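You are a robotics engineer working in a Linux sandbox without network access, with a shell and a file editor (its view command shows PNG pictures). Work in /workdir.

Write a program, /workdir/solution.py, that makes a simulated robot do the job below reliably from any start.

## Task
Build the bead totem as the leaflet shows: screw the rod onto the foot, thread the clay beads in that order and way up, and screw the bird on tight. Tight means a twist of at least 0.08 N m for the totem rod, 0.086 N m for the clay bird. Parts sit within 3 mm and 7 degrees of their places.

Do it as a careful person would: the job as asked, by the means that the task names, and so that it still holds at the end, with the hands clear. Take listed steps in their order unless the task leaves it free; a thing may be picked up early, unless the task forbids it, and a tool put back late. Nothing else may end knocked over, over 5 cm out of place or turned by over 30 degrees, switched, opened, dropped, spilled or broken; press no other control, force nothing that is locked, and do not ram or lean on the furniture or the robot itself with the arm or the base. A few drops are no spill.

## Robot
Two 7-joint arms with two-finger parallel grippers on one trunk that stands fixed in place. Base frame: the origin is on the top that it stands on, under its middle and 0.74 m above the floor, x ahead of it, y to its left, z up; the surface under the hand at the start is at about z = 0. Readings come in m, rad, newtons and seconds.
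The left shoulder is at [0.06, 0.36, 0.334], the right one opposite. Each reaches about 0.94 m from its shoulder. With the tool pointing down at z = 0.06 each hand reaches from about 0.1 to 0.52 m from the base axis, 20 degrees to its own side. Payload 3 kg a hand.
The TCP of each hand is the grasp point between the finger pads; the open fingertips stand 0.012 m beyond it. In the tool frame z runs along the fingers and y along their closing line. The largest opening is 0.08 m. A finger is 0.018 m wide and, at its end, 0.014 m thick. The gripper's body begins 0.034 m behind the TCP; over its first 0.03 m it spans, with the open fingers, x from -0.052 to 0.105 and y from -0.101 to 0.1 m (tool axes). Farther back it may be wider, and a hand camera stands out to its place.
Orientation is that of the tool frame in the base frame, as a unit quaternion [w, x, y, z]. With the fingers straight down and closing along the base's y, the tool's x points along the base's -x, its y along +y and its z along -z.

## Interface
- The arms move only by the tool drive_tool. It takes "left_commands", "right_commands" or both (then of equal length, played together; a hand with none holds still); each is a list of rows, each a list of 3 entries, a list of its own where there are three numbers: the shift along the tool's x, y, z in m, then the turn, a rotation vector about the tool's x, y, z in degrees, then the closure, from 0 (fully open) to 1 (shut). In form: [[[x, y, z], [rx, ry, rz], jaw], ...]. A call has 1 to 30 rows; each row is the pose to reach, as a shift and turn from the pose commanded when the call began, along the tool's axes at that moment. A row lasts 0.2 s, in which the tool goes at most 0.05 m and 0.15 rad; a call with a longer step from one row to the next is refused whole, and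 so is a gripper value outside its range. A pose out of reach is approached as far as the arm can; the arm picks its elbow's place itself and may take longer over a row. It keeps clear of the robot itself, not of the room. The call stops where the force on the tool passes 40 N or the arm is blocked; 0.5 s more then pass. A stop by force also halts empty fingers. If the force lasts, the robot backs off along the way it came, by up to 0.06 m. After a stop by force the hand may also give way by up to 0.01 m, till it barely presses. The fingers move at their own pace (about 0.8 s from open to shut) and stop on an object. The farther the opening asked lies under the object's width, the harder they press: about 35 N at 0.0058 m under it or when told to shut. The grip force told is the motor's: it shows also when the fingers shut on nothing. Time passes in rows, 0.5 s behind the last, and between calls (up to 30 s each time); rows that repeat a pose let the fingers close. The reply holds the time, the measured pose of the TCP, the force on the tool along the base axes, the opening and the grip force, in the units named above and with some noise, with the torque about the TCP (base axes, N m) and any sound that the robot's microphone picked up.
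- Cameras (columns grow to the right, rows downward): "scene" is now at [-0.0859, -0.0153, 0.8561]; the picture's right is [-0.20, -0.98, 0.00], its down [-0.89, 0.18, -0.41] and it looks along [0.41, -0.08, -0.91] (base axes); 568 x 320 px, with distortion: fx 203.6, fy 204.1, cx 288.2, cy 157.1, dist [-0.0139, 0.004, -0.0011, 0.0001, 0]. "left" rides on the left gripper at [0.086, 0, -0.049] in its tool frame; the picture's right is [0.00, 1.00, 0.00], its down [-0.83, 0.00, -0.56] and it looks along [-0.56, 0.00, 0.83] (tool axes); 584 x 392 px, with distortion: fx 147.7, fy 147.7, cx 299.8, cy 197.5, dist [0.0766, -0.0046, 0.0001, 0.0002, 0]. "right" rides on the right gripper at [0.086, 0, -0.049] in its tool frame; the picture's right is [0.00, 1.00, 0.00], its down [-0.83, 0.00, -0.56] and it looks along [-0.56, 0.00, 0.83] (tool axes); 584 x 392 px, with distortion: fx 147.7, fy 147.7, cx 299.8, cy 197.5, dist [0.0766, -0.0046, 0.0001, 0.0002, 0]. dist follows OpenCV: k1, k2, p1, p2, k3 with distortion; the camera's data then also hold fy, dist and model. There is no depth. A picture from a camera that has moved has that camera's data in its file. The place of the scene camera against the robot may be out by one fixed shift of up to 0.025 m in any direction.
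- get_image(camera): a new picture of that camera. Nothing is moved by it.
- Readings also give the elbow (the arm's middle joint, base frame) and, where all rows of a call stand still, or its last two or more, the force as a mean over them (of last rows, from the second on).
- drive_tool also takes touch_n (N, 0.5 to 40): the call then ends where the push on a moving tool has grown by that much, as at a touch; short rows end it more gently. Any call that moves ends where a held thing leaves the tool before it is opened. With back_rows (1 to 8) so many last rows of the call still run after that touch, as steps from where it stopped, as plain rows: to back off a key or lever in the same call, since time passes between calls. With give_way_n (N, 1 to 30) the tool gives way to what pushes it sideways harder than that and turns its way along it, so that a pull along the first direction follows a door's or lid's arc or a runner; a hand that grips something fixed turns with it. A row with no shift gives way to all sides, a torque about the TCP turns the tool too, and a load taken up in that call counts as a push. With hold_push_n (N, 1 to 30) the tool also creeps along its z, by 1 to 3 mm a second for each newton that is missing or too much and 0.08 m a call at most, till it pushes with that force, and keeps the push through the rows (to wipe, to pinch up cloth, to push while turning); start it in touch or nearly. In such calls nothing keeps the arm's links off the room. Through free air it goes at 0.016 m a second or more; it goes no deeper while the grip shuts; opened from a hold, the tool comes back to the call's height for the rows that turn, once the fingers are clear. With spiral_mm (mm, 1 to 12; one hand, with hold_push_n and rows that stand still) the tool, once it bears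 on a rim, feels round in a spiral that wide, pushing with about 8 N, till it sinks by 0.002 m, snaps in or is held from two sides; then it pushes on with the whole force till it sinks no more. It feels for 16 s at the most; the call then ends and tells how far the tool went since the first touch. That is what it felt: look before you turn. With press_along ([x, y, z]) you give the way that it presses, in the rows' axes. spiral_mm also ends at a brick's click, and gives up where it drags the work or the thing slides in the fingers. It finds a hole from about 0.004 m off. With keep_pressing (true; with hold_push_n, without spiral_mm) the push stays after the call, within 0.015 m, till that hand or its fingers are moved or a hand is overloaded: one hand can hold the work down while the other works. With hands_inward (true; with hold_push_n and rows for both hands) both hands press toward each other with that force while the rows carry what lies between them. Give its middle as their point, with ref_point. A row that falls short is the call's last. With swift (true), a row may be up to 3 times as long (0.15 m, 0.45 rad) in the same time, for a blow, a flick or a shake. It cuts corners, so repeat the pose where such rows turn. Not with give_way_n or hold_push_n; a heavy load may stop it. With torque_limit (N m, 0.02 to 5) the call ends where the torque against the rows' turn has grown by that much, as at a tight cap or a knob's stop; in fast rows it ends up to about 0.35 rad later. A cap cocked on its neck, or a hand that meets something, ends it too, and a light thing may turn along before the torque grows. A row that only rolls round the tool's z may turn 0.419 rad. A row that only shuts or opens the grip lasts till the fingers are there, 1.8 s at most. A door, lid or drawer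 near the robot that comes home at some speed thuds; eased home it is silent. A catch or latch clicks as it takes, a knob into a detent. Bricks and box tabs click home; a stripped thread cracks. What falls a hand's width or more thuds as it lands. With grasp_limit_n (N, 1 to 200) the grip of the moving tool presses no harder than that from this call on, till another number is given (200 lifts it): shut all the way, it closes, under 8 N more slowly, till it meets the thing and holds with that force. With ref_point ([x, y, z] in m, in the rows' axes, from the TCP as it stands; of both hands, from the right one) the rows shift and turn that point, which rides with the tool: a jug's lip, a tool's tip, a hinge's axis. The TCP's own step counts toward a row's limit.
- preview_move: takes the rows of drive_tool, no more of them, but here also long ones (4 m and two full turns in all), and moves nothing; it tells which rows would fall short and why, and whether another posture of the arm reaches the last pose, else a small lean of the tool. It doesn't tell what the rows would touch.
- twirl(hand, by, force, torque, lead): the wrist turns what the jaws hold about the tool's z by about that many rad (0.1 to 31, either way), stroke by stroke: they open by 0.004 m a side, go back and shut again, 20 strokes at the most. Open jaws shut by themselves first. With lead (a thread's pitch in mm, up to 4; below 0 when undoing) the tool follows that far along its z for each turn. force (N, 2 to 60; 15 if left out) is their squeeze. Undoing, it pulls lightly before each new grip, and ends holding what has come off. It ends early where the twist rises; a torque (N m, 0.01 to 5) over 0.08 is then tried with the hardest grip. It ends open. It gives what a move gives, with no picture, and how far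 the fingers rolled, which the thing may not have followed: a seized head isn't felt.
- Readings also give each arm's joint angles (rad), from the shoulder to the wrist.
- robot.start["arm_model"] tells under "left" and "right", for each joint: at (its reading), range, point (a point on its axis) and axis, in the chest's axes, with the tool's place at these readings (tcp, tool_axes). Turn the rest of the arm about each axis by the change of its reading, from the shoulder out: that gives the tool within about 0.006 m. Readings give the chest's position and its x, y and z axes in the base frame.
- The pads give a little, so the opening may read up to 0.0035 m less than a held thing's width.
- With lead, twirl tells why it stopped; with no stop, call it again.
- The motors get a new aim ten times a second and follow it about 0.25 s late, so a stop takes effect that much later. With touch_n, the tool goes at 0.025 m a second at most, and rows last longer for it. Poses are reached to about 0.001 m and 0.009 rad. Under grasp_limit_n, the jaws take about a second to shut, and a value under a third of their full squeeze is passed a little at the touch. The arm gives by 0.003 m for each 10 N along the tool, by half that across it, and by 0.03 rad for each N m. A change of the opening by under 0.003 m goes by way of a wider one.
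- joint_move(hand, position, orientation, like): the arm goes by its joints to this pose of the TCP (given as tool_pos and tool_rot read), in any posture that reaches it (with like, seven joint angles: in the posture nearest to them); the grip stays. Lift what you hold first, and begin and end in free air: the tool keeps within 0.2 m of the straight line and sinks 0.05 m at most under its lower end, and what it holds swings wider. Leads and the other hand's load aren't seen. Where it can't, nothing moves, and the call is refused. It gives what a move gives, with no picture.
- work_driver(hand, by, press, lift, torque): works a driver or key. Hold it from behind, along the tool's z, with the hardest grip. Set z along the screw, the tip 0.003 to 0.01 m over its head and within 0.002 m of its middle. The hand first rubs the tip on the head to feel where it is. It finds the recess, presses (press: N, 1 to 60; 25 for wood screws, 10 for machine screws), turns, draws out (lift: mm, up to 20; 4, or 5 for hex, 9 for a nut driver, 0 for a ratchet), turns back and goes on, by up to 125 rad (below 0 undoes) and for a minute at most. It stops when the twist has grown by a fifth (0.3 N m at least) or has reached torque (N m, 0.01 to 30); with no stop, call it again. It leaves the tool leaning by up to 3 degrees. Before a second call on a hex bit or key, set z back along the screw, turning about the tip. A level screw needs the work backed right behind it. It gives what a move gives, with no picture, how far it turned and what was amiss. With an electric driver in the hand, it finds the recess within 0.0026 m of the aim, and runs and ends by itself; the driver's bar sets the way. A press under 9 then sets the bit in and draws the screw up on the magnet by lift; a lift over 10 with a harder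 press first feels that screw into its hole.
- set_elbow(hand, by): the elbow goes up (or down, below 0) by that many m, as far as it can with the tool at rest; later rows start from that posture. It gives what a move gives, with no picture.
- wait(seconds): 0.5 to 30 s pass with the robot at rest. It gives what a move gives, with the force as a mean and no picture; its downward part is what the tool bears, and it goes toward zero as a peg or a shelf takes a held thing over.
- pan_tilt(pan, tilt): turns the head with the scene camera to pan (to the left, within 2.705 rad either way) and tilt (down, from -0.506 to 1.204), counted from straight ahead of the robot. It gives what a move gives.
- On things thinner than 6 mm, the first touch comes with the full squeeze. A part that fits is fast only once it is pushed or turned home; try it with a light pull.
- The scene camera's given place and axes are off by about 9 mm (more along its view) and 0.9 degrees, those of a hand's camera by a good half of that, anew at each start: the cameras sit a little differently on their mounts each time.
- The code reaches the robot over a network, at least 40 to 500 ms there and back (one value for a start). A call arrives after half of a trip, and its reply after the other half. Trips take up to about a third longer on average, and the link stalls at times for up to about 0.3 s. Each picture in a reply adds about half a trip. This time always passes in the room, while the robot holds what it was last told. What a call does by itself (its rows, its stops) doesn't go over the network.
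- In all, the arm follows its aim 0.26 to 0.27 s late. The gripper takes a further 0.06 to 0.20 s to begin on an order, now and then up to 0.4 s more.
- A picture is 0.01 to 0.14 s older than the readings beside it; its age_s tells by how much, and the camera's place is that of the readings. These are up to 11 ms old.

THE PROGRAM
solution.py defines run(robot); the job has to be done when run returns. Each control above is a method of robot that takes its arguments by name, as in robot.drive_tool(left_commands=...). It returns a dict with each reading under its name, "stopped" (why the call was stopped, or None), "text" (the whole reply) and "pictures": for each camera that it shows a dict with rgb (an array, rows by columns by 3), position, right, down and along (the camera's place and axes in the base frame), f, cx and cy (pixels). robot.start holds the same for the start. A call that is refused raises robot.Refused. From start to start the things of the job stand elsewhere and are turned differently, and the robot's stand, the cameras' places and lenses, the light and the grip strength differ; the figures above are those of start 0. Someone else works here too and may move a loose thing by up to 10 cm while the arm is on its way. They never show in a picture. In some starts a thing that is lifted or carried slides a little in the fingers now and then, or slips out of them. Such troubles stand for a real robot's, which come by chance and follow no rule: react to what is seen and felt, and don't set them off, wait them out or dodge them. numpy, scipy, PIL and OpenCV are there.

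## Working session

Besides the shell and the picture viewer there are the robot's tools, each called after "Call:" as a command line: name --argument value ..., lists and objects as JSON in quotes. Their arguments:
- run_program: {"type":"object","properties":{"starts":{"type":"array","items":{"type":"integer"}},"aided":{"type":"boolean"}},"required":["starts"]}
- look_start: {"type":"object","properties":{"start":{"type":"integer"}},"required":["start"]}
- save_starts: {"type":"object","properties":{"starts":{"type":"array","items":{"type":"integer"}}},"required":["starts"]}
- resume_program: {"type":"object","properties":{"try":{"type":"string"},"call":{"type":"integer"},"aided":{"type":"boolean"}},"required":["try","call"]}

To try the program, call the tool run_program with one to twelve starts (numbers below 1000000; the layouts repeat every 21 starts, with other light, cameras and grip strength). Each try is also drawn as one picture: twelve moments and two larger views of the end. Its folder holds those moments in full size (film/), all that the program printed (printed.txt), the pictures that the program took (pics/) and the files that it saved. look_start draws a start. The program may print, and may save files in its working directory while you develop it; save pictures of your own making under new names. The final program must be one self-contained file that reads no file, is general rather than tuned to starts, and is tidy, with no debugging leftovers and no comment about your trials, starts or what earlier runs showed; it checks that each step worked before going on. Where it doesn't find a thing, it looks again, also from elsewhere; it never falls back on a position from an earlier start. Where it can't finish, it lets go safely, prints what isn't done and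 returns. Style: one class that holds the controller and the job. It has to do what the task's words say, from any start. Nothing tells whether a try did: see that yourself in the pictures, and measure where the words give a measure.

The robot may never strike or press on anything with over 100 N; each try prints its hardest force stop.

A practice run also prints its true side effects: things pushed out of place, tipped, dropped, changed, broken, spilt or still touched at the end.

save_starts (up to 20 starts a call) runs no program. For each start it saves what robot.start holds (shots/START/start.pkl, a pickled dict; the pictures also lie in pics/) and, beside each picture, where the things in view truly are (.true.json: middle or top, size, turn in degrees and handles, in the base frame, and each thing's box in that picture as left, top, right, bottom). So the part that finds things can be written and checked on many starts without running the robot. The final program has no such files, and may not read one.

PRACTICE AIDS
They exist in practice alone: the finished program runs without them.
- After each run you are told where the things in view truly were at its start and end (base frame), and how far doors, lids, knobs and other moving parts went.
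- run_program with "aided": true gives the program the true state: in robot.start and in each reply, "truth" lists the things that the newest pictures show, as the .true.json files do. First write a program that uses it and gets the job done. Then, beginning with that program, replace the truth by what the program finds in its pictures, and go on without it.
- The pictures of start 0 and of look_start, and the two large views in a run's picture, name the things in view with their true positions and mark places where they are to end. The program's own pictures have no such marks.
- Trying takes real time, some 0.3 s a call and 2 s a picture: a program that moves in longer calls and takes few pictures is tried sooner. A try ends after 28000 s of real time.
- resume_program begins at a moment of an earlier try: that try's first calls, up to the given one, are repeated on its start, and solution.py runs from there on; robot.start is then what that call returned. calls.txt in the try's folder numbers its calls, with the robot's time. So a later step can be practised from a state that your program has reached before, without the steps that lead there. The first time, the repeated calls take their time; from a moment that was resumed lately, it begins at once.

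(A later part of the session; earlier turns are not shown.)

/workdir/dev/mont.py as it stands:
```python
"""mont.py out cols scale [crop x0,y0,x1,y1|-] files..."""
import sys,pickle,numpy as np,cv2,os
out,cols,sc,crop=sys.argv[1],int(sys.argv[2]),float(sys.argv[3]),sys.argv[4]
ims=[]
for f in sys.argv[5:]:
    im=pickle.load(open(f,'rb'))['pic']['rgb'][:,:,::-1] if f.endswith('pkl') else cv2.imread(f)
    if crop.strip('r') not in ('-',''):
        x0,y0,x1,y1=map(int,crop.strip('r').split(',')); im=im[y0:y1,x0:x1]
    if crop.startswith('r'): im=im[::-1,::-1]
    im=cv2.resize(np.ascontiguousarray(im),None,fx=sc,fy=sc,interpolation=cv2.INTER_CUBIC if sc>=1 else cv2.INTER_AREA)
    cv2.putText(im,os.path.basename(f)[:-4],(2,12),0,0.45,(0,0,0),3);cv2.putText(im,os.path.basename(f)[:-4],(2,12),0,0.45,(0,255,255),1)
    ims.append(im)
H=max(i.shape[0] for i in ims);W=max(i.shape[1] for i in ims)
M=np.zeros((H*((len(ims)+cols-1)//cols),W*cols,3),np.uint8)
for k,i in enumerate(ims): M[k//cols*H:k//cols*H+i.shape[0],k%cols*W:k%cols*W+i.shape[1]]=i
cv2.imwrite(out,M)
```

```bash
cd /workdir; sed -n 920,1366p solution.py
```

```text
            if way:
                views.append(self.look(way.hand))
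        for hand in HANDS:
            self.park(hand)
        return views

    def seek(self, name):
        """Looks for a part round its last place or all over the table; tells whether it was seen from close by."""
        for _ in range(5):
            last = self.places.get(name)
            views = self.survey(0.04) if last is None else self.look_round(last[:3, 3], self.height(name) + 0.08)
            self.places.pop(name, None)
            self.find_parts(views, list(self.places), 0.15)
            if self.find_parts(views, [name], fallen=True) and last is not None:
                if np.linalg.norm((self.places[name] - last)[:2, 3]) < 0.05:
                    return True
        return False

    def notice_changes(self, view):
        """Looks for the things that the view does not show in their places; tells whether any were moved."""
        before = dict(self.places)
        missed = [name for name, pose in before.items()
                  if self.match([view], name, [pose], self.nearby(0.0015, 2))[0] < LEAST_SCORE[name]]
        return any(np.linalg.norm((self.places[name] - before[name])[:3, 3]) > 0.01
                   for name in self.find_parts([view], missed, 0.13))

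    # ------------------------------------------------------------------ picking and setting down

    def approach(self, plan, failure):
        """Travels to the start of a planned way and looks; plans anew if something has been moved meanwhile."""
        for _ in range(4):
            way = self.enter(plan())
            self.require(way, failure)
            view = self.look(way.hand)
            if not self.notice_changes(view):
                break
        return way, view

    def grip_choices(self, name):
        """Sets of grips as (tool poses, width, whether the part can be mounted so), the best first.

        A fallen part is gripped so that the hand can right it. The last sets only get a part out of a tight spot.
        """
        def around(leans, spins, levels=(np.mean(GRIPS[name][1:3]),), pad=PAD, pose=self.places[name]):
            return [pose @ self.pointing(level * UP, spin, lean) @ self.frame(-pad)
                    for lean in np.radians(leans) for spin in np.radians(spins) for level in levels]

        place, (width, _, _, count) = self.places[name], GRIPS[name]
        square, oblique = np.arange(count) * 360 / count, np.arange(0, 360, 11.25)
        tilt, down = np.degrees([self.tilt_of(place), np.arctan2(-place[2, 1], -place[2, 0])])
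        if tilt > 20:
            spins = down + np.arange(0, 360 if tilt > 170 else 1, 30)
            levels = (0.075, 0.095, 0.115) if name == "rod" else (np.mean(GRIPS[name][1:3]),)
            for lean, side in ((-27, 1), (48, -1), (-20, 1), (40, -1), (-10, 1), (0, 1), (20, -1), (0, -1), (20, 1)):
                grips = around([lean + side * tilt], spins + 90 - 90 * side, levels, 1.7 * PAD)
                yield grips, 0.058 if name == "bird" else width, False
        else:
            yield around([0], square), width, True
            for leans in ([15, -15], [30, -25, 42]):
                yield around(leans, square), width, name in BEADS
            if name in PROFILES:
                yield around([0, 15, -15, 30, -25, 42], oblique), width, True
        if name == "bird":
            oblique = oblique[abs(oblique % 180 - 90) > 20]
        level = self.frame(self.middle(name, place), self.yaw_of(place) * UP)
        for leans in ([0, 20, -20], [35, -27, 45], [50, 55, 60]) * (name != "rod"):
            yield around(leans, oblique, [0], 2 * PAD, level), min(2 * self.radius(name), 0.054), False

    @staticmethod
    def clear_opening(width):
        return min(FULL_OPENING, width + 0.02)

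    def gripping_route(self, grip):
        """The tool poses clear above a grip and at it, raised as far as the fingertips and the gripper's body need."""
        corners = self.apply(grip, [(-0.009, 0, 0.012), (0.009, 0, 0.012), (-0.0545, 0, -0.043)])
        grip = self.shifted(grip, max(0, 0.0036 - corners[:, 2].min()) * UP)
        return [grip @ self.frame((0, 0, 0.05 / grip[2, 2])), grip]

    def ways_to_grip(self, name):
        """The ways of either hand to a part, as upright as there is room for."""
        ways = []
        mounting = {hand: self.mounting_cost(hand, name) for hand in HANDS}
        for rank, (grips, width, final) in enumerate(self.grip_choices(name)):
            routes = [self.gripping_route(grip) for grip in grips]
            opening, count = self.clear_opening(width), max(10, min(40, 400 // len(routes)))
            for hand in HANDS:
                for way in self.rate_routes(hand, routes, opening, skip=(name,), count=count):
                    way.cost += 1.5 * rank + (mounting[hand] if final else 12 if name == "rod" else 5)
                    way.cost += 3 * sum(abs(way.route[1] - failed).max() < 0.3 for failed in self.failed_grips)
                    way.opening, way.final = opening, final
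                    ways.append(way)
            if sum(way.cost < 3 + 1.5 * rank for way in ways) > 4:
                break
        return ways

    def pick(self, name):
        """Picks a part up from the table; tells with which hand and whether it can be mounted so."""
        way, view = self.approach(lambda: self.ways_to_grip(name), f"no hand reaches the {name}")
        near, grip = np.linalg.inv(self.places[name]) @ way.route
        hand, mark = way.hand, self.landmark(name, grip)
        score, pose = self.refine([view], mark, self.places[name])
        least = min(LEAST_SCORE[mark], 0.5 if pose[2, 2] > 0.99 else 0.28)
        self.require(score > least, f"the {name} is not where it was")
        self.jaw[hand] = 1 - way.opening / FULL_OPENING
        self.move(hand, pose @ self.between(near, grip, 0.1))
        stopped = self.move(hand, pose @ grip, touch_n=5)
        if not stopped:
            pose = self.fit([view, self.look(hand)], mark, pose, np.eye(4), (0.002, 0.002, 0.0007, 0, 0, 0))
            pose[2, 3] = max(pose[2, 3], self.places[name][2, 3])
            self.settle(hand, pose @ grip, 0.001 if name in BEADS else 0.0005)
            self.set_jaw(hand, 0, CARRY_N)
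            in_hand = np.linalg.inv(self.tool(hand)) @ pose
            in_hand[1, 3] *= not way.final
            misfit = way.final and abs(self.opening(hand) - GRIPS[name][0]) > 0.005
            stopped = misfit or self.opening(hand) < EMPTY_OPENING or self.move(hand, pose @ near, 0.05)
        if stopped:
            self.failed_grips.append(way.route[1])
            self.set_jaw(hand, way.opening)
            self.move(hand, way.route[0])
            self.set_jaw(hand, FULL_OPENING)
        self.require(not stopped, f"the {name} did not come up with the hand")
        self.held[hand], self.taken_from = (name, in_hand), self.places.pop(name)
        return hand, self.check_grip(hand, self.look(hand)) and way.final

    def check_grip(self, hand, view):
        """Tells whether the held part still sits as it was gripped; if it has slid, notes how it sits now."""
        name, grip = self.held[hand]
        self.require(self.opening(hand) > EMPTY_OPENING, f"the {name} slipped out of the fingers")
        tool, mark = self.tool(hand), self.landmark(name, grip)
        pads, drops = tool @ self.frame(PAD), np.arange(-10, 29)[:, None] * -0.0005 * UP
        swung = [self.varied(tool @ grip, pads, (0, 0, 0, 0, angle, 0)) for angle in np.radians(np.arange(-15, 16))]
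        score, pose = self.match([view], mark, swung, drops)
        kept = score < 0.32 or self.match([view], mark, [tool @ grip], drops[7:14])[0] > 0.7 * score
        if kept:
            pose = tool @ grip
        if name == "rod":
            pose = self.fit([view], mark, pose, pads, (0, 0, 0, 0.004, 0.01, 0))
        self.held[hand] = name, np.linalg.inv(tool) @ pose
        return kept

    def free_spots(self, hand):
        """Spots of the table, well apart, where there is the most room for a hand."""
        spots, chosen = self.grid((0.2, 0.47), (-0.45, 0.3), 0.02).reshape(-1, 3), []
        reach = {arm: np.linalg.norm(spots[:, :2] - self.shoulders[arm], axis=1) for arm in HANDS}
        room = np.min([self.room_distance(spots) - 0.06, self.from_foot(spots) - 0.16, 0.46 - self.from_foot(spots),
                       reach["left"] - 0.26, reach["right"] - 0.26, 0.66 - reach[hand]], 0)
        for _ in range(7):
            chosen.append(spots[room.argmax()])
            room[np.linalg.norm(spots - chosen[-1], axis=1) < 0.05] = -1
        return chosen

    def ways_to_set_down(self, hand):
        """The ways to stand the held part on a free spot, as upright as the hand can.

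        A cone that is upside down is first laid on its side.
        """
        (name, grip), spots = self.held[hand], self.free_spots(hand)
        upright = self.lean_of(np.linalg.inv(grip))
        if name == "cone" and abs(upright) > np.radians(115):
            upright -= np.sign(upright) * np.radians(FALLEN[name][0][1])
        for limit in np.radians([100, 57, 48, 42, 35, 28, 22, 15, 0]):
            lean = np.clip(upright, -limit, limit)
            downs = [self.resting(name, self.pointing(UP, spin, lean) @ grip, spot) @ np.linalg.inv(grip)
                     for spot in spots for spin in np.arange(12) * np.pi / 6]
            routes = [[self.shifted(down, 0.05 * UP), down, down @ self.frame((0, 0, -DRAW_BACK))] for down in downs]
            ways = self.rate_routes(hand, routes, FULL_OPENING, skip=("load",))
            if ways:
                break
        for way in ways:
            way.cost += 0.4 * (way.index // 12)
        return ways

    def set_down(self, hand):
        """Takes the held part to a free spot and leaves it there."""
        name = self.held[hand][0]
        for _ in range(2):
            way, view = self.approach(lambda: self.ways_to_set_down(hand), f"there is no room to set the {name} down")
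            if self.check_grip(hand, view):
                break
        self.move(hand, self.shifted(way.route[1], 0.02 * UP))
        self.lower(hand)

    def lower(self, hand):
        """Lowers the held part until it touches, lets go and draws back."""
        name, grip = self.held[hand]
        drop = self.lowest(name, self.tool(hand) @ grip) + 0.006
        self.move(hand, self.shifted(self.tool(hand), -drop * UP), max(0.008, drop / 20), touch_n=2.5)
        self.places[name] = self.tool(hand) @ grip
        self.let_go(hand, FULL_OPENING)
        self.draw_back(hand)

    def let_go(self, hand, opening):
        self.held[hand] = None
        self.set_jaw(hand, opening)

    def draw_back(self, hand, **options):
        self.move(hand, self.tool(hand) @ self.frame((0, 0, -DRAW_BACK)), **options)

    # ------------------------------------------------------------------ bringing a part to the totem

    def ways_to_mount(self, hand):
        """The ways in which a hand can bring what it holds to its seat; a bead as near to it as there is room."""
        name, ways = self.held[hand][0], []
        for rank, gap in enumerate(RELEASE_GAPS):
            routes = [self.threading_route(hand, gap, spin) if name in BEADS else self.screwing_route(hand, spin)
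                      for spin in np.arange(32) * np.pi / 16]
            for way in self.rate_routes(hand, routes, self.clear_opening(GRIPS[name][0]),
                                        skip=("totem", "foot", "load"), count=16):
                way.cost += 2.5 * rank + 0.7 * bool(way.index * GRIPS[name][3] % 32 and name in BEADS)
                way.gap = gap
                ways.append(way)
            if any(way.cost < 3.5 + 2.5 * rank for way in ways):
                break
        return ways

    def mounting_cost(self, hand, name):
        """How awkward it would be for this hand to mount a part, gripped from above."""
        self.held[hand] = name, np.linalg.inv(self.pointing((np.mean(GRIPS[name][1:3]) + PAD[2]) * UP, 0))
        costs = [way.cost for way in self.ways_to_mount(hand)]
        self.held[hand] = None
        return min(costs, default=10)

    def on_axis(self, hand, z, spin=None):
        """The tool pose that holds its part upright on the totem's axis with the underside at z."""
        grip = self.held[hand][1]
        spin = self.yaw_of(self.tool(hand) @ grip) if spin is None else spin
        return self.frame((*self.places["foot"][:2, 3], z), spin * UP) @ np.linalg.inv(grip)

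    def aim(self, hand, view):
        """Measures where the foot is, unless the held part hides it, and makes sure of the grip."""
        self.require(self.check_grip(hand, view), f"the {self.held[hand][0]} slid in the fingers")
        if self.showing([view], "foot", self.places["foot"], 0.4):
            score, pose = self.refine([view], "foot", self.places["foot"], 0.002)
            self.require(score > 0.3, "the foot is not where it was")
            self.places["foot"] = pose

    def carry(self, hand, top):
        """Carries the held part to just above the end of the stud or rod at this height."""
        way, view = self.approach(lambda: self.ways_to_mount(hand), "the hand finds no way to the totem")
        self.aim(hand, view)
        self.move(hand, self.on_axis(hand, top + 0.012), 0.1)
        self.aim(hand, self.look(hand))
        return way

    def lift_off(self, hand, top, setback):
        self.move(hand, self.on_axis(hand, top + 0.04), 0.04, give_way_n=1)
        raise RuntimeError(setback)

    def wiggle_down(self, hand, depth):
        """Lowers the tool in small circles, until it bears on something."""
        tool, shares = self.tool(hand), np.linspace(0, 1, 30)
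        circles = 0.0012 * np.minimum(1, 10 * np.minimum(shares, 1 - shares)) * np.exp(27j * shares)
        shifts = np.column_stack([circles.real, circles.imag, -depth * shares]) @ tool[:3, :3]
        self.drive(hand, [self.row(hand, self.frame(shift)) for shift in shifts], touch_n=9)

    def put_over(self, hand, step, top):
        """Lowers the held part over a step of the stud or rod, giving way sideways. If it catches, it feels round."""
        name, grip = self.held[hand]
        spacing = 0.0012 if step == top else 0.0004
        for count in range(9):
            aside = spacing * np.sqrt(count) * np.array([np.cos(2.4 * count), np.sin(2.4 * count), 0])
            self.settle(hand, self.shifted(self.on_axis(hand, step + 0.003), aside))
            if count and step < top:
                self.wiggle_down(hand, 0.008)
            self.move(hand, self.at_height(self.tool(hand), self.on_axis(hand, step - 0.008)[2, 3]), 0.01,
                      touch_n=8 if name in BEADS else 6, give_way_n=1)
            part = self.tool(hand) @ grip
            if part[2, 3] < step - 0.0037:
                self.places["foot"] = self.frame((*part[:2, 3], 0))
                return
        self.lift_off(hand, top, f"the hole of the {name} was not found")

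    # ------------------------------------------------------------------ threading

    def threading_route(self, hand, gap, spin=None):
        """Tool poses over the rod, on it, tilted aside, down at the bead's seat and drawn back."""
        name, grip = self.held[hand]
        _, low, high, _ = GRIPS[name]
        pads = self.apply(np.linalg.inv(grip), PAD)[2]
        level = (max(low, pads - 0.009) + min(high, pads + 0.009)) / 2
        release = max(self.seat(name)[2, 3] + gap, 0.065 - level)
        swivel = max(ROD_TOP - 0.029 - level, release)
        entered = tilted = self.on_axis(hand, swivel, spin)
        if swivel > release:
            tilted = entered @ self.about(self.apply(grip, level * UP), (0, LOWERING_TILT - self.lean_of(entered), 0))
        lowered = self.shifted(tilted, (release - swivel) * UP)
        above = self.on_axis(hand, ROD_TOP + 0.04, spin)
        return [above, entered, tilted, lowered, lowered @ self.frame((0, 0, -DRAW_BACK))]

    def thread(self, hand):
        """Threads the held bead and guides it down. The bead swivels in a light grip as the hand tilts."""
        name = self.held[hand][0]
        gap = self.carry(hand, ROD_TOP).gap
        self.put_over(hand, ROD_TOP, ROD_TOP)
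        self.put_over(hand, ROD_SHOULDER, ROD_TOP)
        _, entered, tilted, lowered, _ = self.threading_route(hand, gap)
        self.move(hand, entered, 0.02, touch_n=10, give_way_n=1)
        if self.tool(hand)[2, 3] > entered[2, 3] + 0.005:
            self.lift_off(hand, ROD_TOP, f"the {name} stuck on the rod")
        if tilted is not entered:
            self.set_jaw(hand, 0, PIVOT_N)
            self.move(hand, tilted, 0.06)
            self.move(hand, lowered, touch_n=10, give_way_n=1)
        self.let_go(hand, self.clear_opening(GRIPS[name][0]))
        self.draw_back(hand)
        self.set_jaw(hand, FULL_OPENING)

    # ------------------------------------------------------------------ screwing

    def screwing_route(self, hand, spin):
        top = STUD_TOP if self.held[hand][0] == "rod" else ROD_TOP
        return [self.on_axis(hand, top + 0.04, spin)] + [self.on_axis(hand, top - 0.008, spin - turn)
                                                         for turn in (0, -0.6, 1.4, 3.3)]

    def roll(self, hand, angle, rows, **options):
        """Sets the jaws, then rolls the tool round its own axis; tells why it stopped, if it did."""
        turns = np.linspace(0, angle, rows + 1)[[0, *range(rows + 1), -1]]
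        rolls = [[[0, 0, 0], [0, 0, turn], self.jaw[hand]] for turn in np.degrees(turns).tolist()]
        return self.drive(hand, rolls, **options)

    def rolled(self, hand, home):
        return (self.yaw_of(home) - self.yaw_of(self.tool(hand)) + 1.5) % (2 * np.pi) - 1.5

    def twist(self, hand, angle, torque, **options):
        """Grips hard and turns, giving way sideways; tells whether the twist reached the torque."""
        self.jaw[hand] = 1.0
        return "torque" in self.roll(hand, angle, 14, torque_limit=torque, grasp_limit_n=200, give_way_n=1, **options)

    def stroke(self, hand, name, home, torque, angle=np.pi):
        """Twists from a fresh grip on the axis. Where the wrist is far on, it first goes back half a turn."""
        self.set_jaw(hand, 0.02 if name == "rod" else FULL_OPENING)
        if self.rolled(hand, home) > 2.75:
            self.roll(hand, -np.pi, 8)
            home[2, 3] -= PITCH / 2
        self.move(hand, home @ self.frame(turn=self.rolled(hand, home) * UP))
        return self.twist(hand, min(angle, np.pi - self.rolled(hand, home)), torque)

    def start_thread(self, hand, top):
        """Gives the held part half a turn under a light push, and makes sure by a light pull that it has taken.

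        Returns the tool pose from which the next stroke begins.
        """
        weight = self.now[hand + "_mean force"][2]
        self.put_over(hand, top, top)
        name = self.held[hand][0]
        home = self.on_axis(hand, self.seat(name)[2, 3] + THREAD_LENGTH[name])
        self.twist(hand, np.pi, TIGHT_NM[0], hold_push_n=2)
        turned = self.tool(hand)
        home = self.pointing((*(home + turned)[:2, 3] / 2, home[2, 3]), self.yaw_of(home))
        for lift in (0.001, 0.0018, 0.0026, 0.0036):
            self.move(hand, self.shifted(turned, lift * UP))
            if self.now[hand + "_mean force"][2] < weight - 1.8:
                self.move(hand, turned)
                return home
        return self.lift_off(hand, top, f"the thread of the {name} did not take")

    def screw(self, hand):
        """Screws the held part on by half turns, and tightens it by short slow strokes."""
        name = self.held[hand][0]
        top = STUD_TOP if name == "rod" else ROD_TOP
        self.set_jaw(hand, 0)
        self.carry(hand, top)
        home = self.start_thread(hand, top)
        self.held[hand] = None
        end, tight, tries = home[2, 3] - THREAD_LENGTH[name], False, 0
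        while not tight and tries < 3 and home[2, 3] > end - 2 * PITCH:
            if self.stroke(hand, name, home, SNUG_NM):
                tight = any(self.stroke(hand, name, home, torque, 0.4) for torque in TIGHT_NM)
                tries += 1
        if not tight or home[2, 3] > end + 2 * PITCH:
            self.loose.append(name)
        self.let_go(hand, FULL_OPENING)
        self.draw_back(hand)

    # ------------------------------------------------------------------ the job

    @staticmethod
    def require(condition, setback):
        if not condition:
            raise RuntimeError(setback)

    def is_seated(self, views, name):
        """Whether the views show a part in its place on the totem."""
        shifts = np.vstack([self.nearby(0.002, 1) + rise * UP for rise in np.arange(-3, 4) * 0.001])
        poses, mark = self.seat(name) @ self.turned_round(name, np.eye(4)), self.landmark(name, np.eye(4))
        return self.match(views, mark, poses, shifts)[0] > 0.85 * LEAST_SCORE[mark]

    def check_seat(self, hand, name):
        """Makes sure that the part sits on the totem, if need be by looking from other sides."""
        if not self.is_seated([self.look(hand)], name):
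            self.mounted.append(name)
            views = self.look_round(self.places["foot"][:3, 3], 0.3)
            self.find_parts(views, ["foot"], 0.15)
            self.mounted.pop()
            self.require(self.is_seated(views, name), f"the {name} is not seen on the totem")
        self.mounted.append(name)

    def free_hands(self):
        """Sets down what is still held, if need be right under the hand, and takes both hands out of the way."""
        for hand in sorted(HANDS, key=lambda hand: not self.held[hand]):
            for step in (self.set_down, self.set_down, self.set_down, self.lower):
                if self.held[hand] and self.opening(hand) > EMPTY_OPENING:
                    self.attempt(step, hand)
            if self.held[hand]:
                self.places[self.held[hand][0]] = self.taken_from
            if self.jaw[hand]:
                self.attempt(self.let_go, hand, FULL_OPENING)
                self.draw_back(hand, touch_n=5)
            self.park(hand)

    def attempt(self, step, *arguments):
        try:
            step(*arguments)
        except (RuntimeError, self.robot.Refused) as setback:
            print(f"Setback: {setback}.")

    def add(self, name):
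        """Picks a part up and mounts it. One that cannot be mounted from that grip stays in the hand."""
        hand, ready = self.pick(name)
        if ready:
            (self.thread if name in BEADS else self.screw)(hand)
            self.check_seat(hand, name)

    def build(self):
        self.take_stock()
        for name in PARTS:
            self.failed_grips = []
            for count in range(ATTEMPTS):
                if count or name not in self.places:
                    self.require(self.seek(name), f"the {name} is nowhere to be seen")
                self.attempt(self.add, name)
                self.attempt(self.free_hands)
                if name in self.mounted:
                    break
            self.require(name in self.mounted, f"the {name} would not go on")
            self.require(name not in self.loose, f"the {name} would not get tight")

    def run(self):
        self.attempt(self.build)
        self.attempt(self.free_hands)
        undone = [f"the {name} is not on the totem" for name in PARTS if name not in self.mounted]
        undone += [f"the {name} is not screwed tight" for name in self.loose]
        print(f"Not done: {'; '.join(undone)}." if undone else "The totem is built.")


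def run(robot):
    TotemBuilder(robot).run()
```

```bash
cd /workdir; ls runs/031_start1016/pics | grep png | tr '\n' ' '; P=runs/031_start1016/pics; python3 dev/mont.py v/a.png 3 0.8 r $P/623_left.png $P/658_left.png $P/671_left.png $P/674_left.png $P/677_left.png $P/685_left.png $P/689_left.png $P/694_left.png $P/755_left.png
```

```text
000_left.png 000_right.png 000_scene.png 007_left.png 011_left.png 015_left.png 018_left.png 022_left.png 026_left.png 033_right.png 036_right.png 041_right.png 045_right.png 049_right.png 053_right.png 059_left.png 064_left.png 071_left.png 076_left.png 079_left.png 083_left.png 175_left.png 183_left.png 187_left.png 192_left.png 196_left.png 199_left.png 202_left.png 220_left.png 231_right.png 235_right.png 239_right.png 245_right.png 249_right.png 252_right.png 268_right.png 278_left.png 283_left.png 288_left.png 292_left.png 295_left.png 299_left.png 311_left.png 315_left.png 318_left.png 323_left.png 327_left.png 333_left.png 336_left.png 339_left.png 341_left.png 355_left.png 358_left.png 361_left.png 370_left.png 374_left.png 379_left.png 382_left.png 385_left.png 401_left.png 410_right.png 414_right.png 419_right.png 422_right.png 425_right.png 440_right.png 448_right.png 453_right.png 458_right.png 462_right.png 465_right.png 479_right.png 487_left.png 491_left.png 497_left.png 501_left.png 505_left.png 527_left.png 536_right.png 540_right.png 545_right.png 548_right.png 551_right.png 565_right.png 572_right.png 576_right.png 581_right.png 585_right.png 588_right.png 601_right.png 608_left.png 612_left.png 617_left.png 623_left.png 626_left.png 658_left.png 671_left.png 674_left.png 677_left.png 685_left.png 689_left.png 694_left.png 699_left.png 702_left.png 755_left.png 
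```

View /workdir/v/a.png

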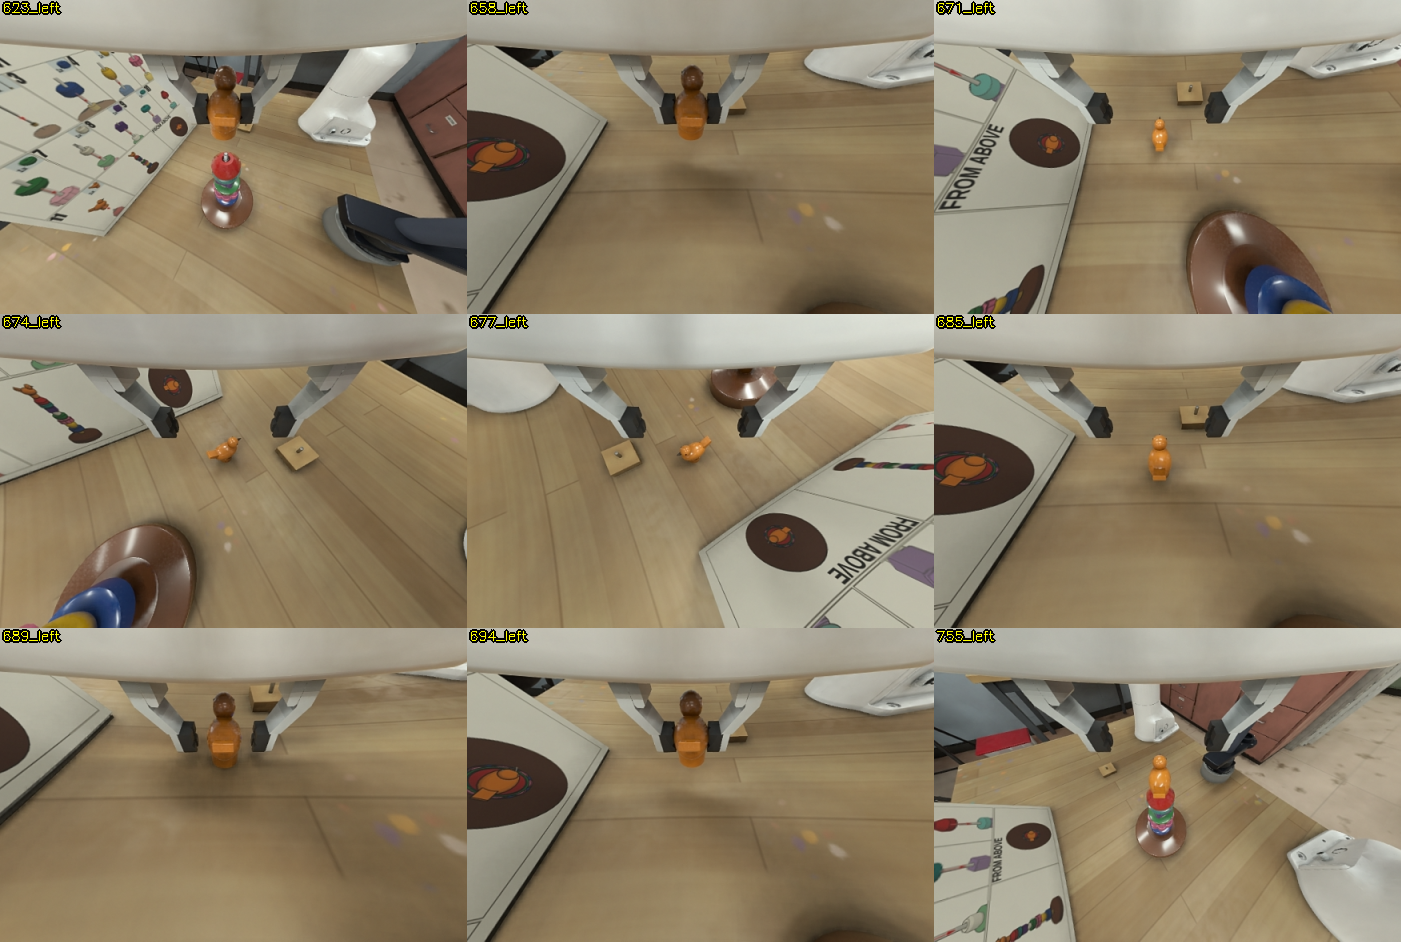

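```bash
cd /workdir; P=runs/031_start1016/pics; python3 dev/mont.py v/a.png 3 2 180,20,420,300 $P/479_right.png $P/527_left.png $P/565_right.png; ls runs/030_start1002/pics | grep png | tr '\n' ' '; echo; cat runs/030_start1002/printed.txt; echo; ls runs/030_start1003/pics | grep png | tr '\n' ' '; cat runs/030_start1003/printed.txt; ls runs/030_start1006/pics | grep png | tr '\n' ' '
```

```text
000_left.png 000_right.png 000_scene.png 007_left.png 011_left.png 015_left.png 018_left.png 022_left.png 026_left.png 032_right.png 036_right.png 041_right.png 045_right.png 048_right.png 052_right.png 059_left.png 065_left.png 073_left.png 080_left.png 083_left.png 166_left.png 173_right.png 178_right.png 183_right.png 186_right.png 190_right.png 205_right.png 215_right.png 220_right.png 225_right.png 228_right.png 231_right.png 246_right.png 254_right.png 258_right.png 264_right.png 269_right.png 273_right.png 283_right.png 286_right.png 290_right.png 295_right.png 299_right.png 305_right.png 308_right.png 311_right.png 321_right.png 324_right.png 327_right.png 332_right.png 337_right.png 342_right.png 346_right.png 350_right.png 360_right.png 363_right.png 366_right.png 371_right.png 376_right.png 381_right.png 384_right.png 387_right.png 397_right.png 400_right.png 403_right.png 408_right.png 412_right.png 418_right.png 422_right.png 426_right.png 435_right.png 439_right.png 442_right.png 447_right.png 451_right.png 456_right.png 460_right.png 463_right.png 483_right.png 492_right.png 496_right.png 501_right.png 507_right.png 516_right.png 519_right.png 522_right.png 533_right.png 537_right.png 542_right.png 545_right.png 548_right.png 565_right.png 573_right.png 577_right.png 582_right.png 586_right.png 589_right.png 605_right.png 614_left.png 618_left.png 624_left.png 628_left.png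 631_left.png 644_left.png 654_left.png 658_left.png 663_left.png 670_left.png 673_left.png 690_left.png 701_left.png 705_left.png 710_left.png 714_left.png 718_left.png 733_right.png 736_right.png 739_right.png 747_left.png 751_left.png 756_left.png 759_left.png 773_right.png 776_right.png 779_right.png 787_left.png 791_left.png 796_left.png 801_left.png 804_left.png 814_left.png 822_left.png 826_left.png 831_left.png 836_left.png 839_left.png 889_left.png 
Setback: the flower slid in the fingers.
Setback: the flower slid in the fingers.
Setback: the flower slid in the fingers.
Setback: the flower slid in the fingers.
Setback: the flower slid in the fingers.
Setback: stopped (right hand): the held thing left the tool; the commanded pose is now the measured one.
Setback: the bowl slipped out of the fingers.
Setback: the cone slid in the fingers.
The totem is built.

000_left.png 000_right.png 000_scene.png 007_left.png 011_left.png 014_left.png 018_left.png 021_left.png 025_left.png 032_right.png 035_right.png 040_right.png 044_right.png 047_right.png 051_right.png 058_left.png 063_left.png 073_left.png 085_left.png 089_left.png 093_left.png 101_left.png 105_left.png 108_left.png 117_right.png 122_right.png 131_right.png 136_right.png 148_right.png 151_right.png 154_right.png 160_right.png 165_right.png 172_right.png 176_right.png 179_right.png 258_right.png 265_left.png 270_left.png 286_left.png 290_left.png 294_left.png 303_left.png 307_left.png 312_left.png 316_left.png 319_left.png 337_left.png 346_left.png 351_left.png 356_left.png 362_left.png 365_left.png 379_left.png 386_left.png 391_left.png 396_left.png 400_left.png 403_left.png 417_left.png 426_right.png 430_right.png 436_right.png 439_right.png 442_right.png 460_right.png 468_left.png 472_left.png 477_left.png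 481_left.png 485_left.png 502_left.png 510_right.png 514_right.png 519_right.png 523_right.png 526_right.png 529_right.png 540_right.png 544_right.png 547_right.png 552_right.png 556_right.png 561_right.png 566_right.png 569_right.png 587_right.png 596_right.png 600_right.png 605_right.png 609_right.png 612_right.png 630_right.png 636_right.png 640_right.png 645_right.png 649_right.png 652_right.png 671_right.png 679_right.png 683_right.png 688_right.png 692_right.png 695_right.png 726_right.png 739_right.png 742_right.png 745_right.png 754_right.png 758_right.png 763_right.png 767_right.png 770_right.png 831_right.png Setback: stopped (left hand): the held thing left the tool; the commanded pose is now the measured one.
Setback: the drum did not come up with the hand.
Setback: the block slid in the fingers.
Setback: the hole of the bird was not found.
The totem is built.
000_left.png 000_right.png 000_scene.png 007_left.png 011_left.png 014_left.png 018_left.png 021_left.png 025_left.png 031_right.png 035_right.png 040_right.png 043_right.png 047_right.png 051_right.png 057_right.png 062_right.png 072_right.png 079_right.png 083_right.png 161_right.png 168_right.png 182_left.png 186_left.png 191_left.png 201_left.png 204_left.png 208_left.png 216_right.png 221_right.png 226_right.png 231_right.png 235_right.png 249_right.png 262_right.png 266_right.png 272_right.png 278_right.png 281_right.png 298_right.png 305_right.png 309_right.png 314_right.png 321_right.png 324_right.png 341_right.png 348_left.png 353_left.png 358_left.png 362_left.png 365_left.png 379_left.png 391_left.png 395_left.png 400_left.png 403_left.png 406_left.png 420_left.png 429_left.png 433_left.png 451_left.png 455_left.png 467_left.png 471_left.png 476_left.png 480_left.png 484_left.png 497_left.png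 505_right.png 510_right.png 515_right.png 518_right.png 521_right.png 543_right.png 550_left.png 554_left.png 573_left.png 577_left.png 581_left.png 592_left.png 596_left.png 601_left.png 605_left.png 608_left.png 618_left.png 623_left.png 628_left.png 633_left.png 638_left.png 641_left.png 700_left.png 
```

View /workdir/v/a.png

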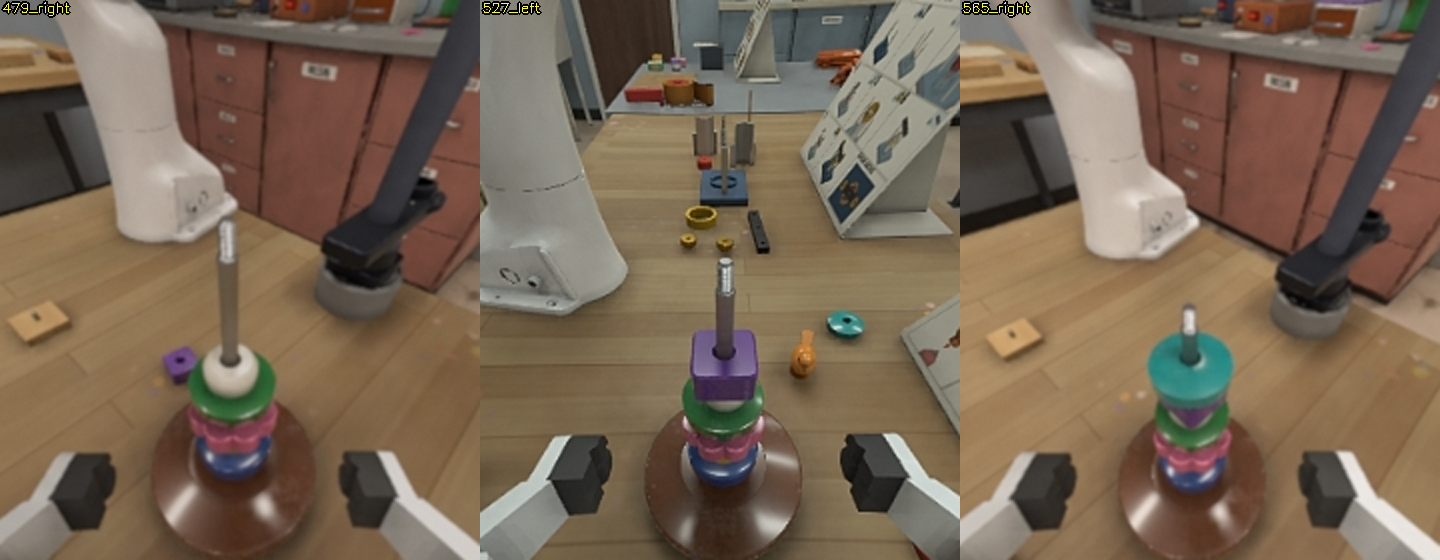

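```bash
cd /workdir; P=runs/030_start1002/pics; python3 dev/mont.py v/a.png 6 1.15 r200,180,400,392 $(for n in 258 264 269 273 299 305 308 311 337 342 346 350 376 381 384 387 412 418 422 426 451 456 460 463; do echo $P/${n}_right.png; done); P=runs/030_start1003/pics; python3 dev/mont.py v/b.png 4 0.6 r $P/058_left.png $P/063_left.png $P/073_left.png $P/085_left.png $P/089_left.png $P/093_left.png $P/101_left.png $P/117_right.png $P/122_right.png $P/131_right.png $P/136_right.png $P/148_right.png $P/265_left.png $P/270_left.png $P/286_left.png $P/303_left.png
```

```text
(no output)
```

View /workdir/v/a.png

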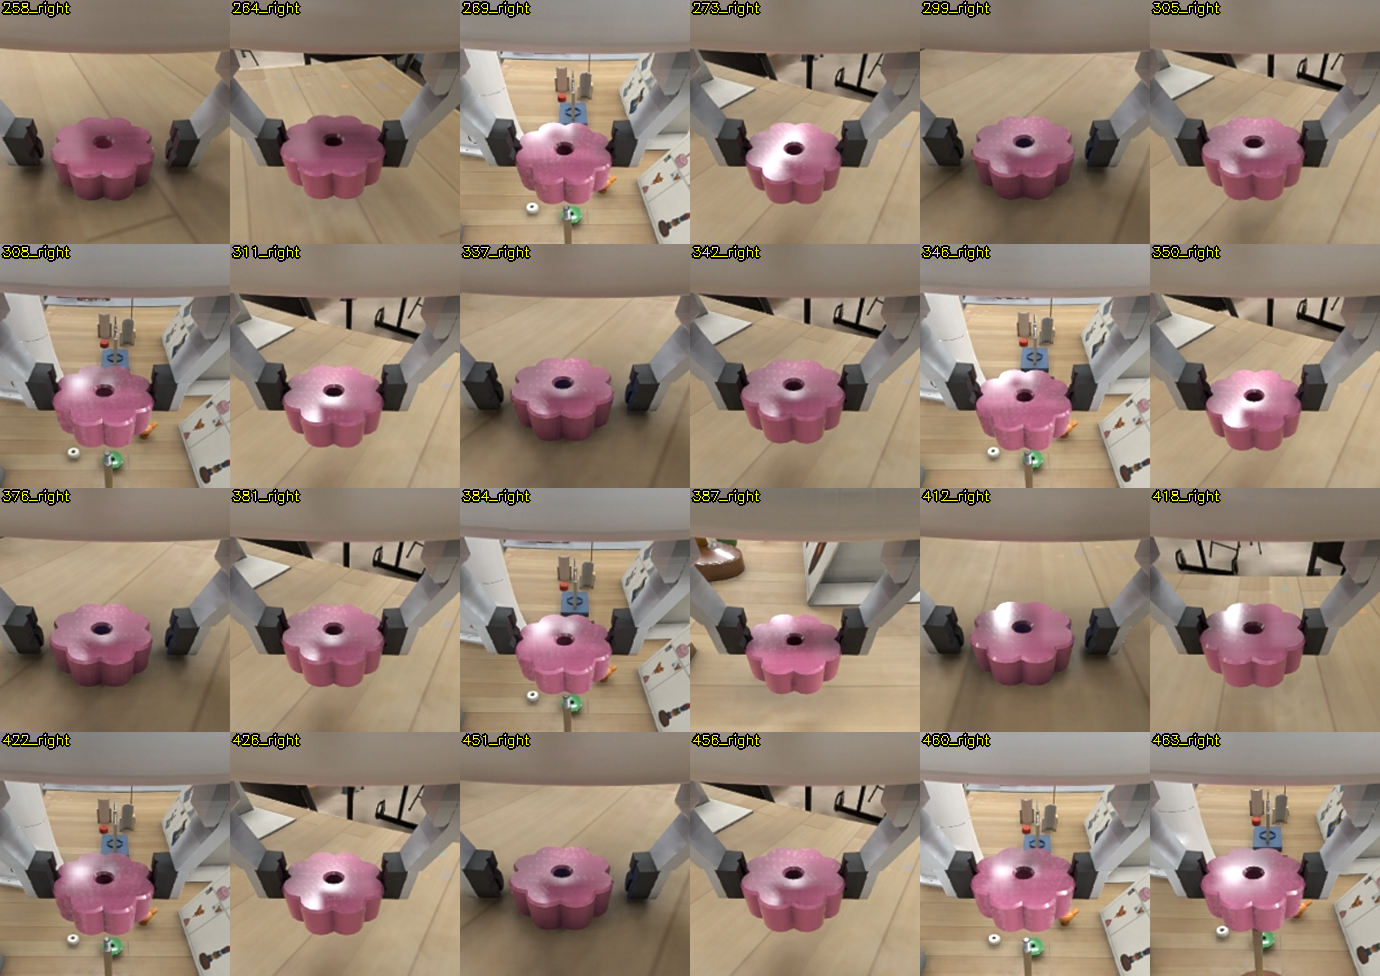

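View /workdir/v/b.png

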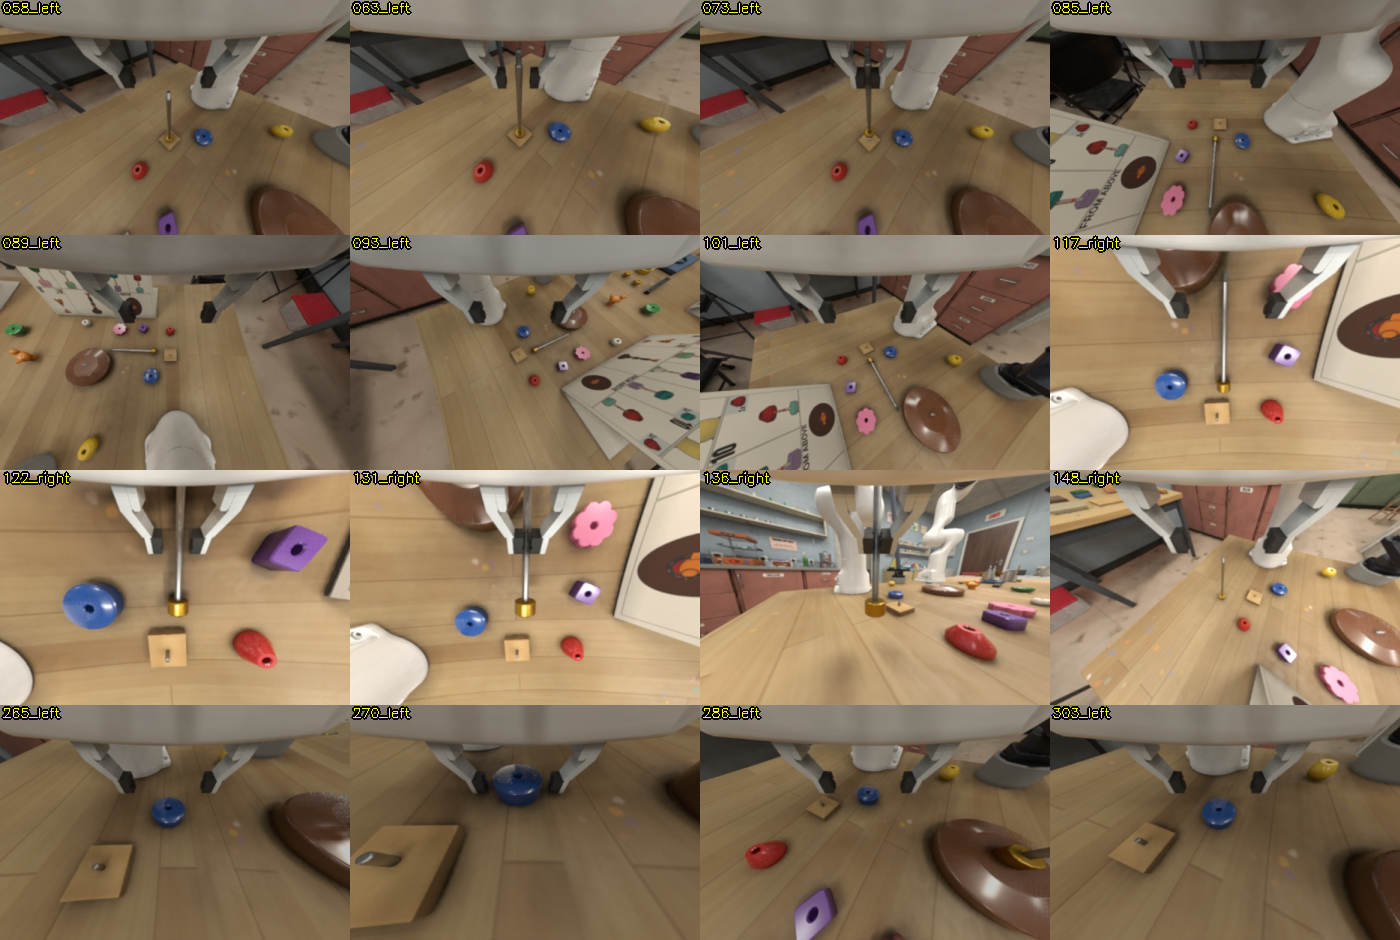

